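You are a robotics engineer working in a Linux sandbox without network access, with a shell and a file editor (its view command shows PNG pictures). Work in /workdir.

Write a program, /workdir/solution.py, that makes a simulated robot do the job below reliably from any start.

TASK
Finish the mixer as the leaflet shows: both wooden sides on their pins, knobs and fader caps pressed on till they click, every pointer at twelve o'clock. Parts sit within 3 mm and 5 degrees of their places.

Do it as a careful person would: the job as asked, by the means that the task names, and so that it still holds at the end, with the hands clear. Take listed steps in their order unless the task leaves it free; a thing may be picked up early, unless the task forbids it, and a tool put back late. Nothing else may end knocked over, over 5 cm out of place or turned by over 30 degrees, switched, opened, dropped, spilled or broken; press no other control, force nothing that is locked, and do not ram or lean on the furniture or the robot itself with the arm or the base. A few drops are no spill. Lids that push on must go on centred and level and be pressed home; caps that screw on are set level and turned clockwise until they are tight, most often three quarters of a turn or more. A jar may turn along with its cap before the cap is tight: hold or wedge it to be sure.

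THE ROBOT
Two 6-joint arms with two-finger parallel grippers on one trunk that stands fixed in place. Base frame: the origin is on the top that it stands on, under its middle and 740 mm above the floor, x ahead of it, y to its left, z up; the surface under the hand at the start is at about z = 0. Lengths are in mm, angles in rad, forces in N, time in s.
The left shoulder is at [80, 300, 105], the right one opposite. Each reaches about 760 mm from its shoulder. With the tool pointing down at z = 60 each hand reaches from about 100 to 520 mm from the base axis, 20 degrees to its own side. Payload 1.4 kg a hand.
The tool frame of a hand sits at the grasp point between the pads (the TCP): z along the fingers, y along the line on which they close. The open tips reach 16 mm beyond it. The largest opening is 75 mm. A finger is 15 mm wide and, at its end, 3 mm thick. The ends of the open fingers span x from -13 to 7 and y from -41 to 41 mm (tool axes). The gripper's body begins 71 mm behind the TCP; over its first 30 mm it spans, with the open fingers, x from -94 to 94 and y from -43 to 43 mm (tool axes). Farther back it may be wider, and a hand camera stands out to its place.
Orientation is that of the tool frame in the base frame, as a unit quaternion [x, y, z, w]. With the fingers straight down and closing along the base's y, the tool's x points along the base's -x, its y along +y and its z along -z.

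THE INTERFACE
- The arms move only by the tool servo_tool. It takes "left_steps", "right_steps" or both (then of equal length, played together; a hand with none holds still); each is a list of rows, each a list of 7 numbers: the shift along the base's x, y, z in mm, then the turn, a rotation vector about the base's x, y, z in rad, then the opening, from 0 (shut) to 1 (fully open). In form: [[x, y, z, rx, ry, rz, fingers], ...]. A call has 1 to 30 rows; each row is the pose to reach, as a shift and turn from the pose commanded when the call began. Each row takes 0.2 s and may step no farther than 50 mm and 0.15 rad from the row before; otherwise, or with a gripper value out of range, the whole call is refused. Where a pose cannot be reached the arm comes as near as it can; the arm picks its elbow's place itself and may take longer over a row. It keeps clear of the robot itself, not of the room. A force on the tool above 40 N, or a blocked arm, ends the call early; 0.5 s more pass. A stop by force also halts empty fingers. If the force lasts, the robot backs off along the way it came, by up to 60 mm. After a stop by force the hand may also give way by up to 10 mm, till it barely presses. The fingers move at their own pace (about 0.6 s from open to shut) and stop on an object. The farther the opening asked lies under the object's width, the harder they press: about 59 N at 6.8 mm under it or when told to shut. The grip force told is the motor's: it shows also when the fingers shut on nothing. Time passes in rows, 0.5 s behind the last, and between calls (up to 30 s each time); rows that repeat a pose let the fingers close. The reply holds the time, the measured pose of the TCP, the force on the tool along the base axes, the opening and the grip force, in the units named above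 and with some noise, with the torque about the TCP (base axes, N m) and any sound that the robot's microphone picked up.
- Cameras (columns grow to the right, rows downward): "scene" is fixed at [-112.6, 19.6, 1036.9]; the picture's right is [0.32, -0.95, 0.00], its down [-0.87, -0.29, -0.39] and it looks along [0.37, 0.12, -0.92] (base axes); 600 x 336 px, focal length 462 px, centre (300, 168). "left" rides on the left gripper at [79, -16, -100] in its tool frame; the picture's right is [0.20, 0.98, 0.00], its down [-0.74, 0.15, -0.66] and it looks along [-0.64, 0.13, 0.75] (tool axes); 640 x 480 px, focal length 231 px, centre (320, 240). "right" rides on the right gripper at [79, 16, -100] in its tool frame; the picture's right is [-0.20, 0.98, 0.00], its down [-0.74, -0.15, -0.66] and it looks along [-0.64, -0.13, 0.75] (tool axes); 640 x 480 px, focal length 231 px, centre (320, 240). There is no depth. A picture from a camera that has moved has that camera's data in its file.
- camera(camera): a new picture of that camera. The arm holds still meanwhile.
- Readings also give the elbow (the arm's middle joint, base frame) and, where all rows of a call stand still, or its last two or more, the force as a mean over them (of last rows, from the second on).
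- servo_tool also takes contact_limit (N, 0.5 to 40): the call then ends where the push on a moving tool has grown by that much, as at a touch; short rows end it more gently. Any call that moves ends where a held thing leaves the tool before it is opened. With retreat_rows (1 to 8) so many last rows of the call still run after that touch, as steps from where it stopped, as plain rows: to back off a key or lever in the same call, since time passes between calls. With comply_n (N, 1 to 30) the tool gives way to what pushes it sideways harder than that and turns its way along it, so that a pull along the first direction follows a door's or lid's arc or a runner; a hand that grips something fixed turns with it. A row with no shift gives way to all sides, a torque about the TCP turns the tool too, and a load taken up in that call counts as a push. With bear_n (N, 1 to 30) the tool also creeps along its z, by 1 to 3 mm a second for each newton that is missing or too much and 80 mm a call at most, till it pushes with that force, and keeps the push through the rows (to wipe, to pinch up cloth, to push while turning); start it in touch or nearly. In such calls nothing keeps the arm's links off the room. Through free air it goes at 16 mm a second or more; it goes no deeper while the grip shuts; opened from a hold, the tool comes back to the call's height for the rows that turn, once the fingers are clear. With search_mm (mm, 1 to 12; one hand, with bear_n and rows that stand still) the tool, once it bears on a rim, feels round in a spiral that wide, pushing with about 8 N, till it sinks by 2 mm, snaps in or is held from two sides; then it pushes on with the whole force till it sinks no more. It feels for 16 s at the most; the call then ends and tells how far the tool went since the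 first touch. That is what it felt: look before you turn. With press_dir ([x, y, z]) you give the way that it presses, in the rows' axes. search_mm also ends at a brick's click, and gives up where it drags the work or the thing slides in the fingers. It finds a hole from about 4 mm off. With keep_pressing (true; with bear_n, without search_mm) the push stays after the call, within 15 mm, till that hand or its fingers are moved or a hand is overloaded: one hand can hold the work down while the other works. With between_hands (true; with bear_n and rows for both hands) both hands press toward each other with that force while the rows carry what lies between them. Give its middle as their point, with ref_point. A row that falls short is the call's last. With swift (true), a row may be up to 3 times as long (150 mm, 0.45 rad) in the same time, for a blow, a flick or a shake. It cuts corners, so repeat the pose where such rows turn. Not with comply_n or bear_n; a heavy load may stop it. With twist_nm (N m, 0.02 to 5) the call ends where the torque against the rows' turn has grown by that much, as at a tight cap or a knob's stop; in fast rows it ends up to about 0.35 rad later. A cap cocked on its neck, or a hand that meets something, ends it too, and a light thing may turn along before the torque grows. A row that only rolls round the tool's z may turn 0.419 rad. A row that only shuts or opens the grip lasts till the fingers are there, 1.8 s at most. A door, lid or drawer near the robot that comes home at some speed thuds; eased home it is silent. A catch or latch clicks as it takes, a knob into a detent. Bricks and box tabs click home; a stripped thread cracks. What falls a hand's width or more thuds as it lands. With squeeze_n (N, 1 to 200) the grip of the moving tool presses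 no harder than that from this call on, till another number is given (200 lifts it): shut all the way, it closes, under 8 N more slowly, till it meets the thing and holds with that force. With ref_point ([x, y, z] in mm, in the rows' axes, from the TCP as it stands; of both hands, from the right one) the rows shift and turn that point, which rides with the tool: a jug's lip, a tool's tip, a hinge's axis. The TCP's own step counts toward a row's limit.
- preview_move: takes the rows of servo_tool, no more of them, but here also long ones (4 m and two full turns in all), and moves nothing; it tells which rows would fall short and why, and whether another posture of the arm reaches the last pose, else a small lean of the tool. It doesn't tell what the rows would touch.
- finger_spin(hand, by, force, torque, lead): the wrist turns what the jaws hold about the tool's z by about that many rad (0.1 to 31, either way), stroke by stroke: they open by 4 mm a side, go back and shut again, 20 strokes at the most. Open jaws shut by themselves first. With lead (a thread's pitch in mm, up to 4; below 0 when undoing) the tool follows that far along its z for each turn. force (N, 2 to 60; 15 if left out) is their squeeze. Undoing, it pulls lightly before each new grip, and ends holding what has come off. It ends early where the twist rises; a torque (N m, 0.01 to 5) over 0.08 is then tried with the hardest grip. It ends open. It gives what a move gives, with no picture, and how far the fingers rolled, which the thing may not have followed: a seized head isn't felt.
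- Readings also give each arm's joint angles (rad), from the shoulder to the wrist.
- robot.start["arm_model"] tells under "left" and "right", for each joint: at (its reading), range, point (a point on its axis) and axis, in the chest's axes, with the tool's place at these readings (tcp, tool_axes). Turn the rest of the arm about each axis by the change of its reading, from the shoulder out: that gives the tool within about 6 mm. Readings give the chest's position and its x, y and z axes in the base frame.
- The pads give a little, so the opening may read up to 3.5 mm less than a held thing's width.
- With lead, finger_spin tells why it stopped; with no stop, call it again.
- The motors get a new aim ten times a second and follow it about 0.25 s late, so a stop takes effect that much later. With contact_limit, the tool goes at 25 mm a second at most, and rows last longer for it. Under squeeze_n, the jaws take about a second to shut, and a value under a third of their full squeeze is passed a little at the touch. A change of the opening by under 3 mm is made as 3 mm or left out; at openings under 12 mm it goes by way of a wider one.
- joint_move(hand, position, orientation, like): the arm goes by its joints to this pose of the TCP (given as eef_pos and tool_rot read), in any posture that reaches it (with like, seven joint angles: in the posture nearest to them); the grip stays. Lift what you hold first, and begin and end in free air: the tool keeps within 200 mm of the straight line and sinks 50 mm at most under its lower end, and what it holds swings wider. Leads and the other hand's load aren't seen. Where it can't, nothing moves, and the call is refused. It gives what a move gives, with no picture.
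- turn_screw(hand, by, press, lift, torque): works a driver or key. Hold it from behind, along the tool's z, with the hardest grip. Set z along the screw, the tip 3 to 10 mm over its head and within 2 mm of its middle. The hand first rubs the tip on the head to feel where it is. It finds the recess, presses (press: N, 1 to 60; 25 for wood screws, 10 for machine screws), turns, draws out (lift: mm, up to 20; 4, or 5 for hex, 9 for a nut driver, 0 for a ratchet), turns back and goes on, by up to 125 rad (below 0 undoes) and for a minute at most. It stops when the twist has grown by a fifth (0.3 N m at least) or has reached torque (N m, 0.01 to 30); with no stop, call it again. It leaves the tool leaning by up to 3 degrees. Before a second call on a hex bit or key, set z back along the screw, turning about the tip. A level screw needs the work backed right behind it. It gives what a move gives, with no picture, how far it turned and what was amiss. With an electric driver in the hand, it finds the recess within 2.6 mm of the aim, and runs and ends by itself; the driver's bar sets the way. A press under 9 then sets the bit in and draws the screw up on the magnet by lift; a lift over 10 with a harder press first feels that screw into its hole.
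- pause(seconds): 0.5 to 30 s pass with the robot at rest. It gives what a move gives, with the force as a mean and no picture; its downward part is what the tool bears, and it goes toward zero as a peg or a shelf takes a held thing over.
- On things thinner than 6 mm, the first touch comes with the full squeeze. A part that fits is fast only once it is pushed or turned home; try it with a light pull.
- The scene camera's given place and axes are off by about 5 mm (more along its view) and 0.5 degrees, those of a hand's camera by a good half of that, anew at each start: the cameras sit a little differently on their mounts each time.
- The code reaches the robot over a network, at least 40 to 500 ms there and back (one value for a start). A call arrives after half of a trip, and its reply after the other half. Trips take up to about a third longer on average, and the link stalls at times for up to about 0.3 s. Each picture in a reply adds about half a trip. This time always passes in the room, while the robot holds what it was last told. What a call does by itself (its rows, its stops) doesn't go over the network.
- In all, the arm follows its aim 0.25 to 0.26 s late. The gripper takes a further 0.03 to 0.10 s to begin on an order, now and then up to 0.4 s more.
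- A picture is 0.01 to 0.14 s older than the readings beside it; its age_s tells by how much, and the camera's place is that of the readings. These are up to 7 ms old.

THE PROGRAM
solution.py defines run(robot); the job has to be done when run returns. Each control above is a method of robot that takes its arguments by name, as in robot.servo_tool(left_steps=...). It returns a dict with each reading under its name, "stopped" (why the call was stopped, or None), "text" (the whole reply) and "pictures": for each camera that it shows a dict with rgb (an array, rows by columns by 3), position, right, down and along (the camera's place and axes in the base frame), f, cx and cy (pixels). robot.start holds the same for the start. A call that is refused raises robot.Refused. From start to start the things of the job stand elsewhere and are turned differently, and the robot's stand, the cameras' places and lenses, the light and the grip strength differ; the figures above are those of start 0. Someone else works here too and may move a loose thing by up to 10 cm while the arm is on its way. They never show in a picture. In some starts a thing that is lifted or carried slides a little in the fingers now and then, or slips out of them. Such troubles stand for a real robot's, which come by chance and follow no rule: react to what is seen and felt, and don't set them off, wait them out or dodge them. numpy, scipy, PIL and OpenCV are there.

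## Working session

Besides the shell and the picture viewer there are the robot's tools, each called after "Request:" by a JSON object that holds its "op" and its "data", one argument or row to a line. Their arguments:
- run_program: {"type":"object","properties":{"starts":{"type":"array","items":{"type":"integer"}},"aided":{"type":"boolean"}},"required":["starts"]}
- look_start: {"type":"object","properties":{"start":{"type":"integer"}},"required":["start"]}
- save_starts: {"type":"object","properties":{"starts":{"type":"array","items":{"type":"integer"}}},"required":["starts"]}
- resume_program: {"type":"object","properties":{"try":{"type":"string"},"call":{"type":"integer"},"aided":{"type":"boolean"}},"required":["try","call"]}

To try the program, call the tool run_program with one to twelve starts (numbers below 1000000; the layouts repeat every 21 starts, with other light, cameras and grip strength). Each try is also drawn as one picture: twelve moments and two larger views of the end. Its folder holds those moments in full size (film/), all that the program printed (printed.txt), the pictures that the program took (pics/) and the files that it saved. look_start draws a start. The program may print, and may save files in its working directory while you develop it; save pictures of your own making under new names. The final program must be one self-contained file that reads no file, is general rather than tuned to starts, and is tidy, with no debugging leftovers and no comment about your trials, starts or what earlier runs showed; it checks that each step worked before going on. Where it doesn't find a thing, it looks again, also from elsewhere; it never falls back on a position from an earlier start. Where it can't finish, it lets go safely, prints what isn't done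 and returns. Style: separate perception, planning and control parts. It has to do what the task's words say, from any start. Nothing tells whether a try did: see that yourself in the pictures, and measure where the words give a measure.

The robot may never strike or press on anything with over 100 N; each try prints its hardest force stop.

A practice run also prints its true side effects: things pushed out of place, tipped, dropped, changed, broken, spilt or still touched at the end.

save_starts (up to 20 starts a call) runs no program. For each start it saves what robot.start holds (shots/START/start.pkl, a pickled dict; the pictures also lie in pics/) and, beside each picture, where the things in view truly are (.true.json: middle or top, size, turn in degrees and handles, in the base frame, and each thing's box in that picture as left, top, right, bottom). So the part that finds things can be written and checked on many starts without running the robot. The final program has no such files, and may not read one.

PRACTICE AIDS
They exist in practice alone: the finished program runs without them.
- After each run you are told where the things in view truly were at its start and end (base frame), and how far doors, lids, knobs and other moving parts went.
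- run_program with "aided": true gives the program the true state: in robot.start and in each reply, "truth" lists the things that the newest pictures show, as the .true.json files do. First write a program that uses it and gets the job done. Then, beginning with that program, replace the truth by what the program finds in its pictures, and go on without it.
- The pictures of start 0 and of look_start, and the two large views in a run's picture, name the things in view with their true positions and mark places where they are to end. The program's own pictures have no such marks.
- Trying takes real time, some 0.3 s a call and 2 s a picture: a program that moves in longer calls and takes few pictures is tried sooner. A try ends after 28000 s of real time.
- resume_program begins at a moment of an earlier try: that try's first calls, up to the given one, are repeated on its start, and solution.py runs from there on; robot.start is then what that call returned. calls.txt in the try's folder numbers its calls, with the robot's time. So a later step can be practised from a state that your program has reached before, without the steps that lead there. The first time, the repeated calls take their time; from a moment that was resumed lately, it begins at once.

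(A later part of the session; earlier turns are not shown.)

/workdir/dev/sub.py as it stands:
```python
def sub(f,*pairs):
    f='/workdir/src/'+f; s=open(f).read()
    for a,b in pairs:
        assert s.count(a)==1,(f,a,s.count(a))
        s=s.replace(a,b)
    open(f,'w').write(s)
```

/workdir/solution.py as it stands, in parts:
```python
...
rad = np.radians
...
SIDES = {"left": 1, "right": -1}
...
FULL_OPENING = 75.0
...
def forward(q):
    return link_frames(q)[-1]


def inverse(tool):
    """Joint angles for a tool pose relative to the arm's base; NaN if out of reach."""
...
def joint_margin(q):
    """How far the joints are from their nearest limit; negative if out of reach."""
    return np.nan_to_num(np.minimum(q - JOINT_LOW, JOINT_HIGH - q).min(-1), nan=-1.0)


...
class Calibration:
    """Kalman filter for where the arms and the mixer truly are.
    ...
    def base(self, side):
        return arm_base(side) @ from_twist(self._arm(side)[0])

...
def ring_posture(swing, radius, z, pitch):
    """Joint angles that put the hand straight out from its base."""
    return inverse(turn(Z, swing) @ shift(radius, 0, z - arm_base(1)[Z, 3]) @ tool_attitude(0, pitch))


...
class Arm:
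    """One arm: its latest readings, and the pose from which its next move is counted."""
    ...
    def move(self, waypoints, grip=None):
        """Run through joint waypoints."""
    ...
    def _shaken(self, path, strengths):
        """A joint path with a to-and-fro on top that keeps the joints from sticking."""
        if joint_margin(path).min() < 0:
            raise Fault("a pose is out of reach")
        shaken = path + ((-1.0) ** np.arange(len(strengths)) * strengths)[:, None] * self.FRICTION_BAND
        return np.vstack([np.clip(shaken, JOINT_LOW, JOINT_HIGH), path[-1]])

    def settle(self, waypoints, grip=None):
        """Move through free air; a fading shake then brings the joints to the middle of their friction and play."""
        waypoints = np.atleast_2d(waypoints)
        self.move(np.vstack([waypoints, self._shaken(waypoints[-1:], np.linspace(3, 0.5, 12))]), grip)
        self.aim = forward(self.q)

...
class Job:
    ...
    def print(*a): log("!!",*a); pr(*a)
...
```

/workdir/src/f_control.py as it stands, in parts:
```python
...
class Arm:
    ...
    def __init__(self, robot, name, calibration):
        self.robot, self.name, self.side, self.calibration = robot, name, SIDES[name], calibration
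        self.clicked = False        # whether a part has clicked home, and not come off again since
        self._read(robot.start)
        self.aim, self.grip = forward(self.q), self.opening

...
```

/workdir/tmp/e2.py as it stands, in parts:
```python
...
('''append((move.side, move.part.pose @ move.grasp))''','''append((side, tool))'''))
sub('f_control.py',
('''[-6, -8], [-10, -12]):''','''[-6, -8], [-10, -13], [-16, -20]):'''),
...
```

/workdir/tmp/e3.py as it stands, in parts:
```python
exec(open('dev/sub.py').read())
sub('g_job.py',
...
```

View /workdir/runs/020_start58/film.png

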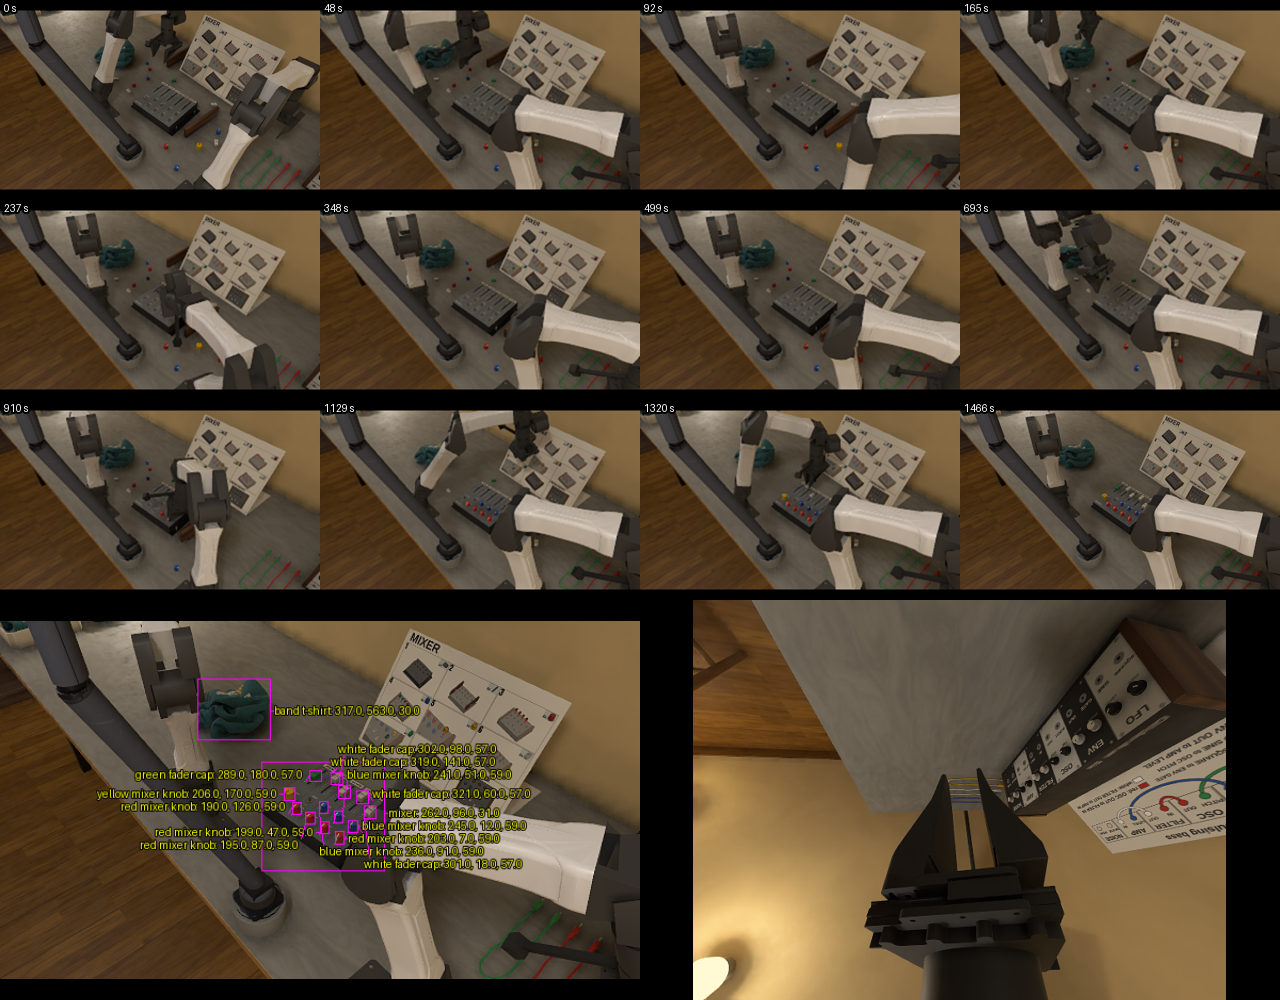

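```bash
cd /workdir; sed -n '/^107/,/^200/p' runs/020_start58/log.txt | cut -c1-170 | head -60; grep -A12 "^497" runs/020_start58/log.txt | cut -c1-150; cat tmp/v3.py tmp/v6.py
```

```text
107 calibrated -1 [122, 83, 149, 118, 45, 76, 108]
107 sides [1, -1] parts [2, 4, 4, 1, 4, 1] 57
107 walnut side L at [314. -65.] pitch 0 open 34 cost 0.9 slot 114  247.2
112   recognise [0.9 0.9 0.9 0.9 0.9]
112   hover [ 0.   0.  -2.6  4.5 -0.4  0. ]
112   -> L at [314. -70.] pitch 0 open 34 cost 0.8 slot 114 
116   recognise [0.4 0.3 0.4 0.4 0.2]
116 !! walnut side: it is not where it was seen
117 walnut side L at [567. 330.] pitch 34 open 34 cost 29.0 slot -114 RELAY 281.8
120 !! walnut side: it is not where it was seen
120 looking around for walnut side
152   recognise []
166 walnut side L at [315. -66.] pitch 0 open 34 cost 0.5 slot 114  401.4
168   recognise [0.9 0.9 0.9 0.9 0.9]
168   hover [ 0.   0.  -0.8  3.6 -0.5  0. ]
168   -> L at [314. -70.] pitch 0 open 34 cost 0.8 slot 114 
172   recognise [0.4 0.3 0.4 0.4 0.2]
172 !! walnut side: it is not where it was seen
172 !! While backing off: a pose is out of reach
172 !! While backing off: a pose is out of reach
172 !! While backing off: a pose is out of reach
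172 !! While backing off: a pose is out of reach
172 walnut side L at [568. 329.] pitch 34 open 34 cost 28.2 slot 114 RELAY 412.1
175   recognise [0.6 0.6 0.6 0.6 0.6]
175   hover [ 0.   0.   0.8 -1.8 -3.1  0. ]
175   -> L at [565. 331.] pitch 34 open 34 cost 27.0 slot 114 RELAY
179   recognise [0.1]
179   recognise [0.5 0.5 0.5 0.5 0.2]
179   close 1 [ 0.   0.  -0.1  0.6  0.   0. ]
180   down [ 0.2 -0.8  0.  -4.7  0.1 -3.5] h 5.6
181   grip 15.1
185   put down [280. -80.] 19.7
187 walnut side L at [280. -80.] pitch 0 open 34 cost 0.2 slot 114  444.9
189 !! walnut side: it is not where it was seen
189 walnut side L at [324. -35.] pitch 12 open 27 cost 11.6 slot 114  449.1
191 !! walnut side: it is not where it was seen
191 walnut side R at [ 490. -551.] pitch 34 open 34 cost 75.5 slot 114 RELAY 453.6
195   recognise []
195   recognise []
195   recognise []
195   recognise []
195   recognise []
195   recognise []
195 !! walnut side: it is not where it was seen
195 walnut side R at [ 537. -488.] pitch 24 open 34 cost 72.2 slot -114  464.9
197 !! walnut side: it is not where it was seen
197 looking around for walnut side
305 walnut side L at [274. -67.] pitch 0 open 34 cost 0.8 slot 114  727.2
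309   recognise [0.7 0.7 0.7 0.7 0.7]
309   hover [ 0.   0.  -5.4 15.2  6.   0. ]
309   -> L at [281. -82.] pitch 0 open 34 cost 0.3 slot 114 
313   recognise [0.3 0.3 0.3 0.1 0.1]
313 !! walnut side: it is not where it was seen
314 walnut side L at [ 282. -129.] pitch -12 open 34 cost 2.0 slot 114  746.9
317 !! walnut side: it is not where it was seen
317 walnut side R at [288. -34.] pitch 0 open 27 cost 24.8 slot 114 RELAY 755.6
322   recognise [0.4 0.4 0.4 0.2 0.4]
322   hover [ 0.   0.   2.5 10.1  3.2  0. ]
322 walnut side L at [291. -44.] pitch 0 open 27 cost 7.1 slot 114  770.7
326 !! walnut side: it is not where it was seen
497   recognise [0.8]
497   hover [0.  0.  7.  0.2 1.3 0. ]
497 blue knob R at [ 338. -140.] pitch 12 open 35 cost 2.2 slot 38  1125.4
502   recognise []
502   recognise [0.9 0.9 0.9 0.8 0.9]
502   hover [ 0.   0.  -1.1 -0.3 -0.3  0. ]
502   -> R at [ 337. -140.] pitch 12 open 35 cost 1.9 slot 38 
506   recognise [0.3 0.3]
506 !! blue knob: it is not where it was seen
507 looking around for blue knob
512 blue knob R at [ 338. -140.] pitch 12 open 35 cost 1.9 slot 38  1161.0
515   recognise []
515   recognise [0.9 0.9 0.9 0.9]
515   hover [ 0.   0.  -3.3  0.3 -1.3  0. ]
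515   -> R at [ 337. -141.] pitch 12 open 35 cost 3.7 slot 38 
exec(open('/workdir/dev/base.py').read())
R=Rec(sys.argv[1]); ims=[]
for c in map(int,sys.argv[2:]):
    v,sc=R.get(c); it=[(p.kind,p.pose,(0,255,0)) for p in sc.loose()]
    if v.hold: it.append((v.hold[0],v.pose@v.hold[1],(255,0,255)))
    ims.append(draw(v,it))
grid(ims,3 if len(ims)>4 else 2,s=.8 if len(ims)>4 else 1)
exec(open('/workdir/dev/base.py').read())
ims=[]
for a in sys.argv[1:]:
    run,cs=a.split(':'); R=Rec(run)
    for c in map(int,cs.split(',')):
        c=min(R.rec,key=lambda k:abs(k-c)); v,sc=R.get(c); it=[(p.kind,p.pose,(0,255,0)) for p in sc.loose()]
        if v.hold: it=[(v.hold[0],v.pose@v.hold[1],(255,0,255))]
        x,y=v.project(apply(v.tool,[[0,0,20 if v.hold else 30]]))[0]
        ims.append(draw(v,it,(x,y,55),3))
grid(ims,5)
```

```bash
cd /workdir; python3 tmp/v3.py 020_start58 112 116 120 179 506 502
```

```text
(no output)
```

View /workdir/tmp/a.png

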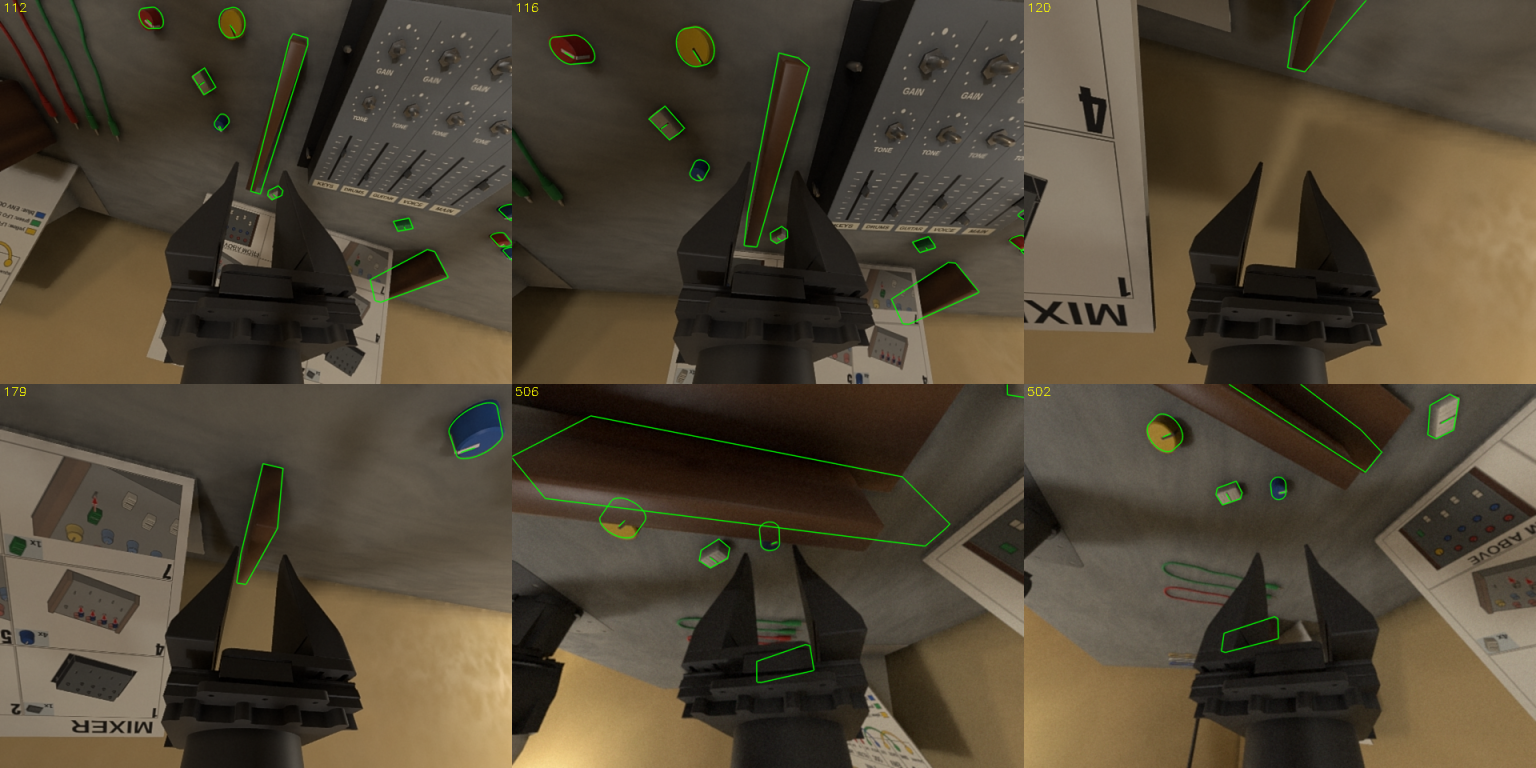

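```bash
cd /workdir; sed -n '/^232/,/^294/p;/^422/,/^489/p' runs/020_start43/log.txt | grep -v "recognise\|heard\|press\|grip\|hover\|close\|down" | cut -c1-130; grep calibrated runs/020_*/log.txt
```

```text
232 red knob L at [128.  33.] pitch 0 open 35 cost 0.5 slot -42  503.7
236   -> L at [129.  32.] pitch 0 open 35 cost 0.0 slot -42 
244   hold [1.] [ 0.   0.  -0.6  0.7 -1.1  0. ]
247   face 107 [ 0.1  0.   1.2 -1.2  1.3 -0.6]
247   hold [0.9 0.9 0.8] [0. 0. 0. 0. 0. 0.]
247   lined up [ 0.  -0.1  1.2  4.6 -0.9 -1.4]
249   face 105 [-0.1 -0.1  0.7 -1.8  2.9  0.1]
249   hold [0.8 0.8 0.8] [0.  0.  0.  0.  0.  0.1]
249   lined up [-0.2  0.  -0.1  0.1  0.4  2.1]
250   engage (0, 0) 0.1 [ 0.3 -1.1]
251   circled [ 0.9 -1.4  0.2]
252   engage (c) 0.1 [ 0.2 -1.9]
254   face 104 [ 0.   0.   0.6 -1.6  1.9 -0.1]
254   hold [0.9 0.8 0.9] [0. 0. 0. 0. 0. 0.]
254   lined up [ 0.1 -0.1  0.5  2.4 -0.2 -0.7]
255   engage (0, 0) -0.9 [ 0.7 -0.2]
256   circled [ 0.4 -0.1  8. ]
257   engage (c) -8.7 [0.  0.4]
259   eased [ 0.1 -0.1 -0.2  0.7  0.4 -0.4]
262   face 110 [ 0.1  0.   0.5 -1.   1.5 -0.2]
262   check 0.95 [ 0.   0.  -0.4 -0.5 -0.2  0. ]
263 red knob L at [251. 343.] pitch 0 open 35 cost 0.6 slot -82  574.0
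266   -> L at [249. 343.] pitch 0 open 35 cost 0.5 slot -82 
274   hold [1.] [ 0.   0.   0.2 -0.2  0.3  0. ]
277   face 88 [-0.2  0.   0.2 -1.2  1.2  0.3]
277   hold [0.8 0.8 0.8] [ 0.   0.   0.  -0.1  0.   0. ]
277   lined up [ 0.2  0.2  0.2 -0.9 -1.6  1.1]
278   engage (0, 0) -0.1 [-1.3  1.7]
279   circled [-2.3  1.8 -0.1]
280   engage (c) 0.4 [-0.9  1.9]
282   face 93 [ 0.   0.   0.3 -1.   1.2  0.1]
282   hold [0.8 0.8 0.8] [ 0.   0.   0.   0.   0.  -0.1]
282   lined up [ 0.1 -0.2  0.1 -2.9 -0.4  0.6]
283   engage (0, 0) 0.2 [1.  1.8]
284   circled [-0.7  2.  -0.3]
285   engage (c) -0.3 [0.6 1.7]
287   face 87 [ 0.   0.   0.2 -0.3  0.4  0.1]
287   hold [0.8 0.8 0.5] [0.  0.  0.  0.  0.  0.2]
287   lined up [ 0.   0.3  0.4  0.7  0.4 -0.7]
288   engage (1.5, 0) -5.6 [-0.9  0.7]
290   eased [-0.3 -0.4  0.4 -1.2  0.3 -0.6]
293   face 91 [ 0.1 -0.1  0.1 -0.1  0.6  0.1]
293   check 0.94 [ 0.   0.   0.8  0.4 -0.3  0. ]
294 blue knob L at [375. 290.] pitch 0 open 35 cost 0.1 slot -82  641.4
422 white cap L at [281. 209.] pitch 0 open 32 cost 0.5 slot -42  893.0
425   -> L at [281. 210.] pitch 0 open 32 cost 0.0 slot -42 
433   hold [0.9] [ 0.   0.   0.   0.1 -0.5  0. ]
436   face 77 [ 0.   0.  -0.1  0.1 -0.9  0.1]
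436   hold [0.8 0.8 0.3] [ 0.   0.   0.   0.  -0.1 -0.1]
436   lined up [ 0.   0.4 -0.3 -0.1  0.6  0.8]
437   engage (0, 0) -0.8 [-1.6 -1.9]
438   circled [-2.  -2.   0.7]
439   engage (c) -0.9 [-1.4 -1.8]
441   face 79 [ 0.   0.   0.   0.  -0.2  0.2]
441   hold [0.9 0.9 0.3] [ 0.   0.   0.   0.  -0.1 -0.1]
441   lined up [ 0.   0.   0.1 -0.9  0.8  0.1]
442   engage (0, 0) -0.9 [-0.6 -2. ]
443   circled [-0.8 -2.1  0.9]
444   engage (c) -0.8 [-0.2 -2.2]
446   face 73 [ 0.   0.  -0.2  0.5 -0.8 -0.3]
446   hold [0.8 0.8 0.3] [ 0.   0.   0.   0.  -0.1 -0.1]
446   lined up [ 0.1 -0.1 -0.1 -0.1 -0.1  0.7]
447   engage (1.5, 0) -6.1 [-1.7 -0.1]
449   eased [ 0.1 -0.6 -0.2 -2.7  0.3  0.5]
452   face 74 [-0.1  0.1 -0.1  0.  -0.1 -0.2]
452   check 0.95 [ 0.   0.   0.4  0.3 -0.2  0. ]
453 white cap L at [300. 355.] pitch 0 open 32 cost 3.3 slot -2  965.7
456   -> L at [301. 358.] pitch 0 open 32 cost 4.9 slot -2 
464   hold [0.9] [ 0.   0.   0.4 -0.2 -0.7  0. ]
467   face 79 [ 0.1  0.  -0.2  0.5 -0.5  0. ]
467   hold [0.9 0.9 0.3] [ 0.   0.   0.   0.   0.1 -0.1]
467   lined up [-0.2  0.3  0.  -1.8  1.   0.3]
468   engage (0, 0) -0.3 [ 0.  -1.4]
469   circled [-0.4 -1.4  0.3]
470   engage (c) -0.4 [ 0.4 -1.9]
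472   face 77 [ 0.  -0.1 -0.2  0.6 -0.9  0.1]
472   hold [0.9 0.9 0.3] [ 0.   0.   0.   0.   0.1 -0.1]
472   lined up [ 0.  -0.1 -0.4 -0.4  0.6  0.7]
473   engage (0, 0) -0.6 [-0.6 -1.8]
474   circled [-1.9 -1.4  0.9]
475   engage (c) -0.6 [-1.4 -1.3]
477   face 76 [ 0.   0.1 -0.1  0.8 -0.6  0. ]
477   hold [0.9 0.9 0.1] [ 0.   0.   0.   0.   0.1 -0.1]
477   lined up [ 0.1 -0.1 -0.1 -1.6  0.  -0.3]
478   engage (1.5, 0) -0.7 [-0.3 -1.3]
479   circled [-1.  -1.4  0.7]
480   engage (c) -0.6 [ 0.4 -1.4]
482   face 75 [ 0.1  0.1 -0.1  0.   0.1  0.1]
482   hold [0.9 0.9 0.3] [ 0.   0.   0.   0.   0.1 -0.1]
482   lined up [ 0.   0.1 -0.1  0.5  0.4  0.3]
483   engage (-1.5, 0) -5.1 [ 0.6 -0.2]
485   eased [ 0.   0.1 -0.1  1.3 -0.1  0.6]
488   face 74 [ 0.1  0.   0.   0.2 -0.2  0.4]
488   check 0.92 [ 0.   0.  -0.2 -0.4  0.   0. ]
489 white cap R at [ 448. -146.] pitch 12 open 25 cost 48.2 slot -82  1049.1
runs/020_start43/log.txt:088 calibrated 1 [130, 90, 112, 127, 116, 87, 114]
runs/020_start43/log.txt:105 calibrated -1 [142, 60, 98, 85, 135, 104, 109]
runs/020_start58/log.txt:089 calibrated 1 [151, 104, 112, 130, 125, 106, 101]
runs/020_start58/log.txt:107 calibrated -1 [122, 83, 149, 118, 45, 76, 108]
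```

```bash
cd /workdir; cat > tmp/exp1.py <<'E'

def run(robot):
    np.set_printoptions(precision=1,suppress=True,linewidth=170)
    cal=Calibration(); out=[]
    for name,side in SIDES.items():
        arm=Arm(robot,name,cal); B=arm.FRICTION_BAND; S=np.sign(B)
        for r,roll in ((220,0.3),(420,-0.5)):
            q0=ring_posture(0,r,150,rad(5))+[0,0,0,0,0,roll]
            arm.settle(q0); arm.settle(q0); base=inverse(arm.aim)
            arm.move([base+.05*S,base+.025*S,base]); a=arm.q-base
            arm.move([base-.05*S,base-.025*S,base]); b=arm.q-base
            mid=(a+b)/2; res=[]
            for s in (0.7,1.3,2.0):
                arm.move(np.vstack([base+.05*S,base+.025*S,base,arm._shaken(base[None],np.full(7,s))])); res.append((arm.q-base-mid)*S*1e3)
            out.append(f"{name[0]} {r} band {(a-b)/2*S*1e3} settle {-mid*S*1e3} res {res[0]} {res[1]} {res[2]}")
    open('log.txt','w').write("\n".join(out)+"\n")
def log(*a): pass
def remarks(r): return ''
E
cat src/[a-f]_*.py tmp/exp1.py > solution.py; python3 -c "import solution"
```

```text
(no output)
```

Request:
{"op": "run_program", "data": {
  "starts": [43,58,0,5,13,9],
  "aided": true
}}

```text
start 43: the program crashed; ended at 18 s after 7 calls; force stops 0; side effects: none; picture: runs/021_start43/film.png
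truly, at the start (base frame, mm): mixer middle [327.0, 20.0, 31.0], turned -90.0 degrees; walnut side panel middle [252.0, 171.0, 27.0], turned -91.0 degrees; walnut side panel middle [518.0, -253.0, 27.0], turned 94.0 degrees; red mixer knob middle [150.0, 98.0, 9.0], turned 51.0 degrees; red mixer knob middle [338.0, -246.0, 9.0], turned -104.0 degrees; red mixer knob middle [245.0, 348.0, 9.0], turned -1.0 degrees; red mixer knob middle [135.0, 31.0, 9.0], turned 161.0 degrees; blue mixer knob middle [372.0, 300.0, 9.0], turned 54.0 degrees; blue mixer knob middle [327.0, -135.0, 9.0], turned 154.0 degrees; blue mixer knob middle [190.0, -235.0, 9.0], turned -96.0 degrees; blue mixer knob middle [369.0, 213.0, 9.0], turned -164.0 degrees; yellow mixer knob middle [274.0, -149.0, 9.0], turned -30.0 degrees; white fader cap middle [294.0, 364.0, 7.0], turned 12.0 degrees; white fader cap middle [420.0, -172.0, 7.0], turned -5.0 degrees; white fader cap middle [460.0, -134.0, 7.0], turned 29.0 degrees; green fader cap middle [280.0, 263.0, 7.0], turned 12.0 degrees
truly, at the end (base frame, mm): mixer middle [327.0, 20.0, 31.0], turned -90.0 degrees; walnut side panel middle [252.0, 171.0, 27.0], turned -91.0 degrees; walnut side panel middle [518.0, -253.0, 27.0], turned 94.0 degrees; red mixer knob middle [338.0, -246.0, 9.0], turned -104.0 degrees; red mixer knob middle [245.0, 348.0, 9.0], turned -1.0 degrees; blue mixer knob middle [372.0, 300.0, 9.0], turned 54.0 degrees; blue mixer knob middle [327.0, -135.0, 9.0], turned 154.0 degrees; blue mixer knob middle [190.0, -235.0, 9.0], turned -96.0 degrees; blue mixer knob middle [369.0, 213.0, 9.0], turned -164.0 degrees; yellow mixer knob middle [274.0, -149.0, 9.0], turned -30.0 degrees; white fader cap middle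 [294.0, 364.0, 7.0], turned 12.0 degrees; white fader cap middle [420.0, -172.0, 7.0], turned -5.0 degrees; white fader cap middle [282.0, 216.0, 7.0], turned -5.0 degrees; white fader cap middle [460.0, -134.0, 7.0], turned 29.0 degrees; green fader cap middle [280.0, 263.0, 7.0], turned 12.0 degrees; green patch plug middle [405.0, -381.0, 5.0], turned 90.0 degrees
Traceback (most recent call last):
  File "solution.py", line 1401, in run
    arm.settle(q0); arm.settle(q0); base=inverse(arm.aim)
    ~~~~~~~~~~^^^^
  File "solution.py", line 1351, in settle
    self.move(np.vstack([waypoints, self._shaken(waypoints[-1:], np.linspace(3, 0.5, 12))]), grip)
                                    ~~~~~~~~~~~~^^^^^^^^^^^^^^^^^^^^^^^^^^^^^^^^^^^^^^^^^
  File "solution.py", line 1344, in _shaken
    raise Fault("a pose is out of reach")
<run_path>.Fault: a pose is out of reach

start 58: the program crashed; ended at 0 s after 1 calls; force stops 0; side effects: none; picture: runs/021_start58/film.png
truly, at the start (base frame, mm): mixer middle [261.0, 96.0, 31.0], turned 96.0 degrees; walnut side panel middle [570.0, 322.0, 27.0], turned 92.0 degrees; walnut side panel middle [311.0, -73.0, 27.0], turned -92.0 degrees; red mixer knob middle [250.0, 311.0, 9.0], turned -42.0 degrees; red mixer knob middle [391.0, 360.0, 9.0], turned -72.0 degrees; red mixer knob middle [127.0, -58.0, 9.0], turned -127.0 degrees; blue mixer knob middle [414.0, 411.0, 9.0], turned -125.0 degrees; blue mixer knob middle [335.0, -145.0, 9.0], turned -54.0 degrees; blue mixer knob middle [94.0, -150.0, 9.0], turned -173.0 degrees; blue mixer knob middle [336.0, 308.0, 9.0], turned -118.0 degrees; yellow mixer knob middle [224.0, -140.0, 9.0], turned -52.0 degrees; white fader cap middle [211.0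, 405.0, 7.0], turned -135.0 degrees; white fader cap middle [287.0, -172.0, 7.0], turned -49.0 degrees; white fader cap middle [205.0, 292.0, 7.0], turned -13.0 degrees; white fader cap middle [441.0, -31.0, 7.0], turned -127.0 degrees; green fader cap middle [423.0, 211.0, 7.0], turned 46.0 degrees
truly, at the end (base frame, mm): mixer middle [261.0, 96.0, 31.0], turned 96.0 degrees; walnut side panel middle [570.0, 322.0, 27.0], turned 92.0 degrees; walnut side panel middle [311.0, -73.0, 27.0], turned -92.0 degrees; red mixer knob middle [250.0, 311.0, 9.0], turned -42.0 degrees; red mixer knob middle [391.0, 360.0, 9.0], turned -72.0 degrees; red mixer knob middle [127.0, -58.0, 9.0], turned -127.0 degrees; blue mixer knob middle [414.0, 411.0, 9.0], turned -125.0 degrees; blue mixer knob middle [335.0, -145.0, 9.0], turned -54.0 degrees; blue mixer knob middle [94.0, -150.0, 9.0], turned -173.0 degrees; blue mixer knob middle [336.0, 308.0, 9.0], turned -118.0 degrees; yellow mixer knob middle [224.0, -140.0, 9.0], turned -52.0 degrees; white fader cap middle [211.0, 405.0, 7.0], turned -135.0 degrees; white fader cap middle [287.0, -172.0, 7.0], turned -49.0 degrees; white fader cap middle [205.0, 292.0, 7.0], turned -13.0 degrees; white fader cap middle [441.0, -31.0, 7.0], turned -127.0 degrees; green fader cap middle [423.0, 211.0, 7.0], turned 46.0 degrees
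Traceback (most recent call last):
  File "solution.py", line 1327, in move
    reply = self.robot.servo_tool(**self._rows(chunk))
Refused: 1.0013333333333332 is not a number from 0 to 1

During handling of the above exception, another exception occurred:

Traceback (most recent call last):
  File "solution.py", line 1401, in run
    arm.settle(q0); arm.settle(q0); base=inverse(arm.aim)
    ~~~~~~~~~~^^^^
  File "solution.py", line 1351, in settle
    self.move(np.vstack([waypoints, self._shaken(waypoints[-1:], np.linspace(3, 0.5, 12))]), grip)
    ~~~~~~~~~^^^^^^^^^^^^^^^^^^^^^^^^^^^^^^^^^^^^^^^^^^^^^^^^^^^^^^^^^^^^^^^^^^^^^^^^^^^^^^^^^^^^^
  File "solution.py", line 1329, in move
    raise Fault(str(refusal))
<run_path>.Fault: 1.0013333333333332 is not a number from 0 to 1

start 0: the program crashed; ended at 18 s after 7 calls; force stops 0; side effects: none; picture: runs/021_start0/film.png
truly, at the start (base frame, mm): mixer middle [351.0, 87.0, 31.0], turned -89.0 degrees; walnut side panel middle [294.0, 243.0, 27.0], turned -90.0 degrees; walnut side panel middle [197.0, -29.0, 27.0], turned -175.0 degrees; red mixer knob middle [276.0, 321.0, 9.0], turned 143.0 degrees; red mixer knob middle [265.0, -239.0, 9.0], turned 38.0 degrees; red mixer knob middle [419.0, 375.0, 9.0], turned 169.0 degrees; red mixer knob middle [124.0, -181.0, 9.0], turned 9.0 degrees; blue mixer knob middle [339.0, 361.0, 9.0], turned -157.0 degrees; blue mixer knob middle [462.0, -94.0, 9.0], turned -134.0 degrees; blue mixer knob middle [332.0, -238.0, 9.0], turned 19.0 degrees; blue mixer knob middle [371.0, 314.0, 9.0], turned 164.0 degrees; yellow mixer knob middle [276.0, -102.0, 9.0], turned -39.0 degrees; white fader cap middle [185.0, 433.0, 7.0], turned 145.0 degrees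; white fader cap middle [392.0, -222.0, 7.0], turned 157.0 degrees; white fader cap middle [167.0, 240.0, 7.0], turned -101.0 degrees; white fader cap middle [403.0, -101.0, 7.0], turned 80.0 degrees
truly, at the end (base frame, mm): mixer middle [351.0, 87.0, 31.0], turned -89.0 degrees; walnut side panel middle [294.0, 243.0, 27.0], turned -90.0 degrees; walnut side panel middle [197.0, -29.0, 27.0], turned -175.0 degrees; red mixer knob middle [276.0, 321.0, 9.0], turned 143.0 degrees; red mixer knob middle [265.0, -239.0, 9.0], turned 38.0 degrees; red mixer knob middle [419.0, 375.0, 9.0], turned 169.0 degrees; red mixer knob middle [124.0, -181.0, 9.0], turned 9.0 degrees; blue mixer knob middle [339.0, 361.0, 9.0], turned -157.0 degrees; blue mixer knob middle [462.0, -94.0, 9.0], turned -134.0 degrees; blue mixer knob middle [332.0, -238.0, 9.0], turned 19.0 degrees; blue mixer knob middle [371.0, 314.0, 9.0], turned 164.0 degrees; yellow mixer knob middle [276.0, -102.0, 9.0], turned -39.0 degrees; white fader cap middle [392.0, -222.0, 7.0], turned 157.0 degrees; white fader cap middle [167.0, 240.0, 7.0], turned -101.0 degrees; white fader cap middle [403.0, -101.0, 7.0], turned 80.0 degrees; green fader cap middle [468.0, 273.0, 7.0], turned -122.0 degrees
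Traceback (most recent call last):
  File "solution.py", line 1401, in run
    arm.settle(q0); arm.settle(q0); base=inverse(arm.aim)
    ~~~~~~~~~~^^^^
  File "solution.py", line 1351, in settle
    self.move(np.vstack([waypoints, self._shaken(waypoints[-1:], np.linspace(3, 0.5, 12))]), grip)
                                    ~~~~~~~~~~~~^^^^^^^^^^^^^^^^^^^^^^^^^^^^^^^^^^^^^^^^^
  File "solution.py", line 1344, in _shaken
    raise Fault("a pose is out of reach")
<run_path>.Fault: a pose is out of reach

start 5: the program crashed; ended at 18 s after 7 calls; force stops 0; side effects: none; picture: runs/021_start5/film.png
truly, at the start (base frame, mm): mixer middle [317.0, -17.0, 31.0], turned 175.0 degrees; walnut side panel middle [142.0, 291.0, 27.0], turned 178.0 degrees; walnut side panel middle [264.0, -158.0, 27.0], turned -94.0 degrees; red mixer knob middle [90.0, 75.0, 9.0], turned -45.0 degrees; red mixer knob middle [353.0, -298.0, 9.0], turned -100.0 degrees; red mixer knob middle [220.0, 197.0, 9.0], turned 42.0 degrees; red mixer knob middle [308.0, -239.0, 9.0], turned 177.0 degrees; blue mixer knob middle [347.0, 310.0, 9.0], turned 129.0 degrees; blue mixer knob middle [466.0, -219.0, 9.0], turned -85.0 degrees; blue mixer knob middle [13.0, -127.0, 9.0], turned 54.0 degrees; blue mixer knob middle [314.0, 119.0, 9.0], turned -71.0 degrees; yellow mixer knob middle [389.0, -176.0, 9.0], turned -8.0 degrees; white fader cap middle [118.0, 148.0, 7.0], turned 58.0 degrees; white fader cap middle [373.0, -358.0, 7.0], turned -3.0 degrees; white fader cap middle [379.0, 211.0, 7.0], turned 113.0 degrees; white fader cap middle [416.0, -242.0, 7.0], turned -170.0 degrees
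truly, at the end (base frame, mm): mixer middle [317.0, -17.0, 31.0], turned 175.0 degrees; walnut side panel middle [142.0, 291.0, 27.0], turned 178.0 degrees; walnut side panel middle [264.0, -158.0, 27.0], turned -94.0 degrees; red mixer knob middle [90.0, 75.0, 9.0], turned -45.0 degrees; red mixer knob middle [353.0, -298.0, 9.0], turned -100.0 degrees; red mixer knob middle [220.0, 197.0, 9.0], turned 42.0 degrees; red mixer knob middle [308.0, -239.0, 9.0], turned 177.0 degrees; blue mixer knob middle [347.0, 310.0, 9.0], turned 129.0 degrees; blue mixer knob middle [466.0, -219.0, 9.0], turned -85.0 degrees; blue mixer knob middle [13.0, -127.0, 9.0], turned 54.0 degrees; blue mixer knob middle [314.0, 119.0, 9.0], turned -71.0 degrees; yellow mixer knob middle [389.0, -176.0, 9.0], turned -8.0 degrees; white fader cap middle [118.0, 148.0, 7.0], turned 58.0 degrees; white fader cap middle [373.0, -358.0, 7.0], turned -3.0 degrees; white fader cap middle [379.0, 211.0, 7.0], turned 113.0 degrees; white fader cap middle [416.0, -242.0, 7.0], turned -170.0 degrees
Traceback (most recent call last):
  File "solution.py", line 1401, in run
    arm.settle(q0); arm.settle(q0); base=inverse(arm.aim)
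    ~~~~~~~~~~^^^^
  File "solution.py", line 1351, in settle
    self.move(np.vstack([waypoints, self._shaken(waypoints[-1:], np.linspace(3, 0.5, 12))]), grip)
                                    ~~~~~~~~~~~~^^^^^^^^^^^^^^^^^^^^^^^^^^^^^^^^^^^^^^^^^
  File "solution.py", line 1344, in _shaken
    raise Fault("a pose is out of reach")
<run_path>.Fault: a pose is out of reach

start 13: the program crashed; ended at 18 s after 7 calls; force stops 0; side effects: none; picture: runs/021_start13/film.png
truly, at the start (base frame, mm): mixer middle [281.0, -14.0, 31.0], turned -84.0 degrees; walnut side panel middle [326.0, 150.0, 27.0], turned -88.0 degrees; walnut side panel middle [296.0, -181.0, 27.0], turned -88.0 degrees; red mixer knob middle [198.0, 171.0, 9.0], turned -165.0 degrees; red mixer knob middle [296.0, -292.0, 9.0], turned -104.0 degrees; red mixer knob middle [402.0, 292.0, 9.0], turned -167.0 degrees; red mixer knob middle [88.0, -105.0, 9.0], turned 160.0 degrees; blue mixer knob middle [195.0, 225.0, 9.0], turned 72.0 degrees; blue mixer knob middle [377.0, -222.0, 9.0], turned -49.0 degrees; blue mixer knob middle [245.0, -312.0, 9.0], turned 23.0 degrees; blue mixer knob middle [461.0, 218.0, 9.0], turned -176.0 degrees; yellow mixer knob middle [298.0, -243.0, 9.0], turned -48.0 degrees; white fader cap middle [237.0, 240.0, 7.0], turned 162.0 degrees; white fader cap middle [386.0, -353.0, 7.0], turned 158.0 degrees; white fader cap middle [398.0, 211.0, 7.0], turned 37.0 degrees; white fader cap middle [341.0, -294.0, 7.0], turned -23.0 degrees
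truly, at the end (base frame, mm): mixer middle [281.0, -14.0, 31.0], turned -84.0 degrees; walnut side panel middle [326.0, 150.0, 27.0], turned -88.0 degrees; walnut side panel middle [296.0, -181.0, 27.0], turned -88.0 degrees; red mixer knob middle [198.0, 171.0, 9.0], turned -165.0 degrees; red mixer knob middle [296.0, -292.0, 9.0], turned -104.0 degrees; red mixer knob middle [402.0, 292.0, 9.0], turned -167.0 degrees; red mixer knob middle [88.0, -105.0, 9.0], turned 160.0 degrees; blue mixer knob middle [195.0, 225.0, 9.0], turned 72.0 degrees; blue mixer knob middle [377.0, -222.0, 9.0], turned -49.0 degrees; blue mixer knob middle [245.0, -312.0, 9.0], turned 23.0 degrees; blue mixer knob middle [461.0, 218.0, 9.0], turned -176.0 degrees; yellow mixer knob middle [298.0, -243.0, 9.0], turned -48.0 degrees; white fader cap middle [237.0, 240.0, 7.0], turned 162.0 degrees; white fader cap middle [386.0, -353.0, 7.0], turned 158.0 degrees; white fader cap middle [398.0, 211.0, 7.0], turned 37.0 degrees; white fader cap middle [341.0, -294.0, 7.0], turned -23.0 degrees
Traceback (most recent call last):
  File "solution.py", line 1401, in run
    arm.settle(q0); arm.settle(q0); base=inverse(arm.aim)
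    ~~~~~~~~~~^^^^
  File "solution.py", line 1351, in settle
    self.move(np.vstack([waypoints, self._shaken(waypoints[-1:], np.linspace(3, 0.5, 12))]), grip)
                                    ~~~~~~~~~~~~^^^^^^^^^^^^^^^^^^^^^^^^^^^^^^^^^^^^^^^^^
  File "solution.py", line 1344, in _shaken
    raise Fault("a pose is out of reach")
<run_path>.Fault: a pose is out of reach

start 9: the program crashed; ended at 19 s after 7 calls; force stops 0; side effects: none; picture: runs/021_start9/film.png
truly, at the start (base frame, mm): mixer middle [322.0, -409.0, 31.0], turned -89.0 degrees; walnut side panel middle [253.0, -247.0, 27.0], turned -87.0 degrees; walnut side panel middle [243.0, -578.0, 27.0], turned -87.0 degrees; red mixer knob middle [268.0, -703.0, 9.0], turned 135.0 degrees; red mixer knob middle [410.0, -160.0, 9.0], turned -169.0 degrees; red mixer knob middle [92.0, -592.0, 9.0], turned 143.0 degrees; blue mixer knob middle [270.0, -143.0, 9.0], turned 87.0 degrees; blue mixer knob middle [382.0, -643.0, 9.0], turned 120.0 degrees; blue mixer knob middle [135.0, -678.0, 9.0], turned -67.0 degrees; blue mixer knob middle [306.0, -147.0, 9.0], turned -100.0 degrees; yellow mixer knob middle [228.0, -685.0, 9.0], turned -89.0 degrees; white fader cap middle [429.0, -741.0, 7.0], turned -131.0 degrees; white fader cap middle [296.0, -187.0, 7.0], turned -121.0 degrees; white fader cap middle [446.0, -604.0, 7.0], turned -6.0 degrees; green fader cap middle [456.0, -253.0, 7.0], turned -65.0 degrees; band t-shirt middle [317.0, 63.0, 30.0], its own corners (two of the hem, then the upper outer ends) [[211.0, 104.0, 3.0], [310.0, -4.0, 1.0], [320.0, 22.0, 1.0], [282.0, 144.0, 1.0]], the middle of its top edge [396.0, 50.0, 4.0], 19% lying open
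truly, at the end (base frame, mm): mixer middle [322.0, -409.0, 31.0], turned -89.0 degrees; walnut side panel middle [253.0, -247.0, 27.0], turned -87.0 degrees; walnut side panel middle [243.0, -578.0, 27.0], turned -87.0 degrees; red mixer knob middle [268.0, -703.0, 9.0], turned 135.0 degrees; red mixer knob middle [410.0, -160.0, 9.0], turned -169.0 degrees; red mixer knob middle [92.0, -592.0, 9.0], turned 143.0 degrees; blue mixer knob middle [270.0, -143.0, 9.0], turned 87.0 degrees; blue mixer knob middle [382.0, -643.0, 9.0], turned 120.0 degrees; blue mixer knob middle [135.0, -678.0, 9.0], turned -67.0 degrees; blue mixer knob middle [306.0, -147.0, 9.0], turned -100.0 degrees; yellow mixer knob middle [228.0, -685.0, 9.0], turned -89.0 degrees; white fader cap middle [429.0, -741.0, 7.0], turned -131.0 degrees; white fader cap middle [296.0, -187.0, 7.0], turned -121.0 degrees; white fader cap middle [446.0, -604.0, 7.0], turned -6.0 degrees; green fader cap middle [456.0, -253.0, 7.0], turned -65.0 degrees; band t-shirt middle [317.0, 63.0, 30.0], its own corners (two of the hem, then the upper outer ends) [[211.0, 104.0, 3.0], [310.0, -4.0, 1.0], [320.0, 22.0, 1.0], [282.0, 144.0, 1.0]], the middle of its top edge [396.0, 50.0, 4.0], 19% lying open
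Traceback (most recent call last):
  File "solution.py", line 1401, in run
    arm.settle(q0); arm.settle(q0); base=inverse(arm.aim)
    ~~~~~~~~~~^^^^
  File "solution.py", line 1351, in settle
    self.move(np.vstack([waypoints, self._shaken(waypoints[-1:], np.linspace(3, 0.5, 12))]), grip)
                                    ~~~~~~~~~~~~^^^^^^^^^^^^^^^^^^^^^^^^^^^^^^^^^^^^^^^^^
  File "solution.py", line 1344, in _shaken
    raise Fault("a pose is out of reach")
<run_path>.Fault: a pose is out of reach
```

```bash
cd /workdir; python3 - <<'E'
exec(open('dev/sub.py').read())
sub('f_control.py',('self.aim, self.grip = forward(self.q), self.opening','self.aim, self.grip = forward(self.q), FULL_OPENING'))
E
sed -i 's/((220,0.3),(420,-0.5))/((220,0.3),(380,-0.5))/; s/ring_posture(0,r,150,rad(5))/ring_posture(0,r,125,rad(12))/' tmp/exp1.py; cat src/[a-f]_*.py tmp/exp1.py > solution.py; python3 -c "
from solution import *
print([joint_margin(ring_posture(0,r,125,rad(12))) for r in (220,380)])"
```

```text
[np.float64(0.3874957271490893), np.float64(0.3332044815604478)]
```

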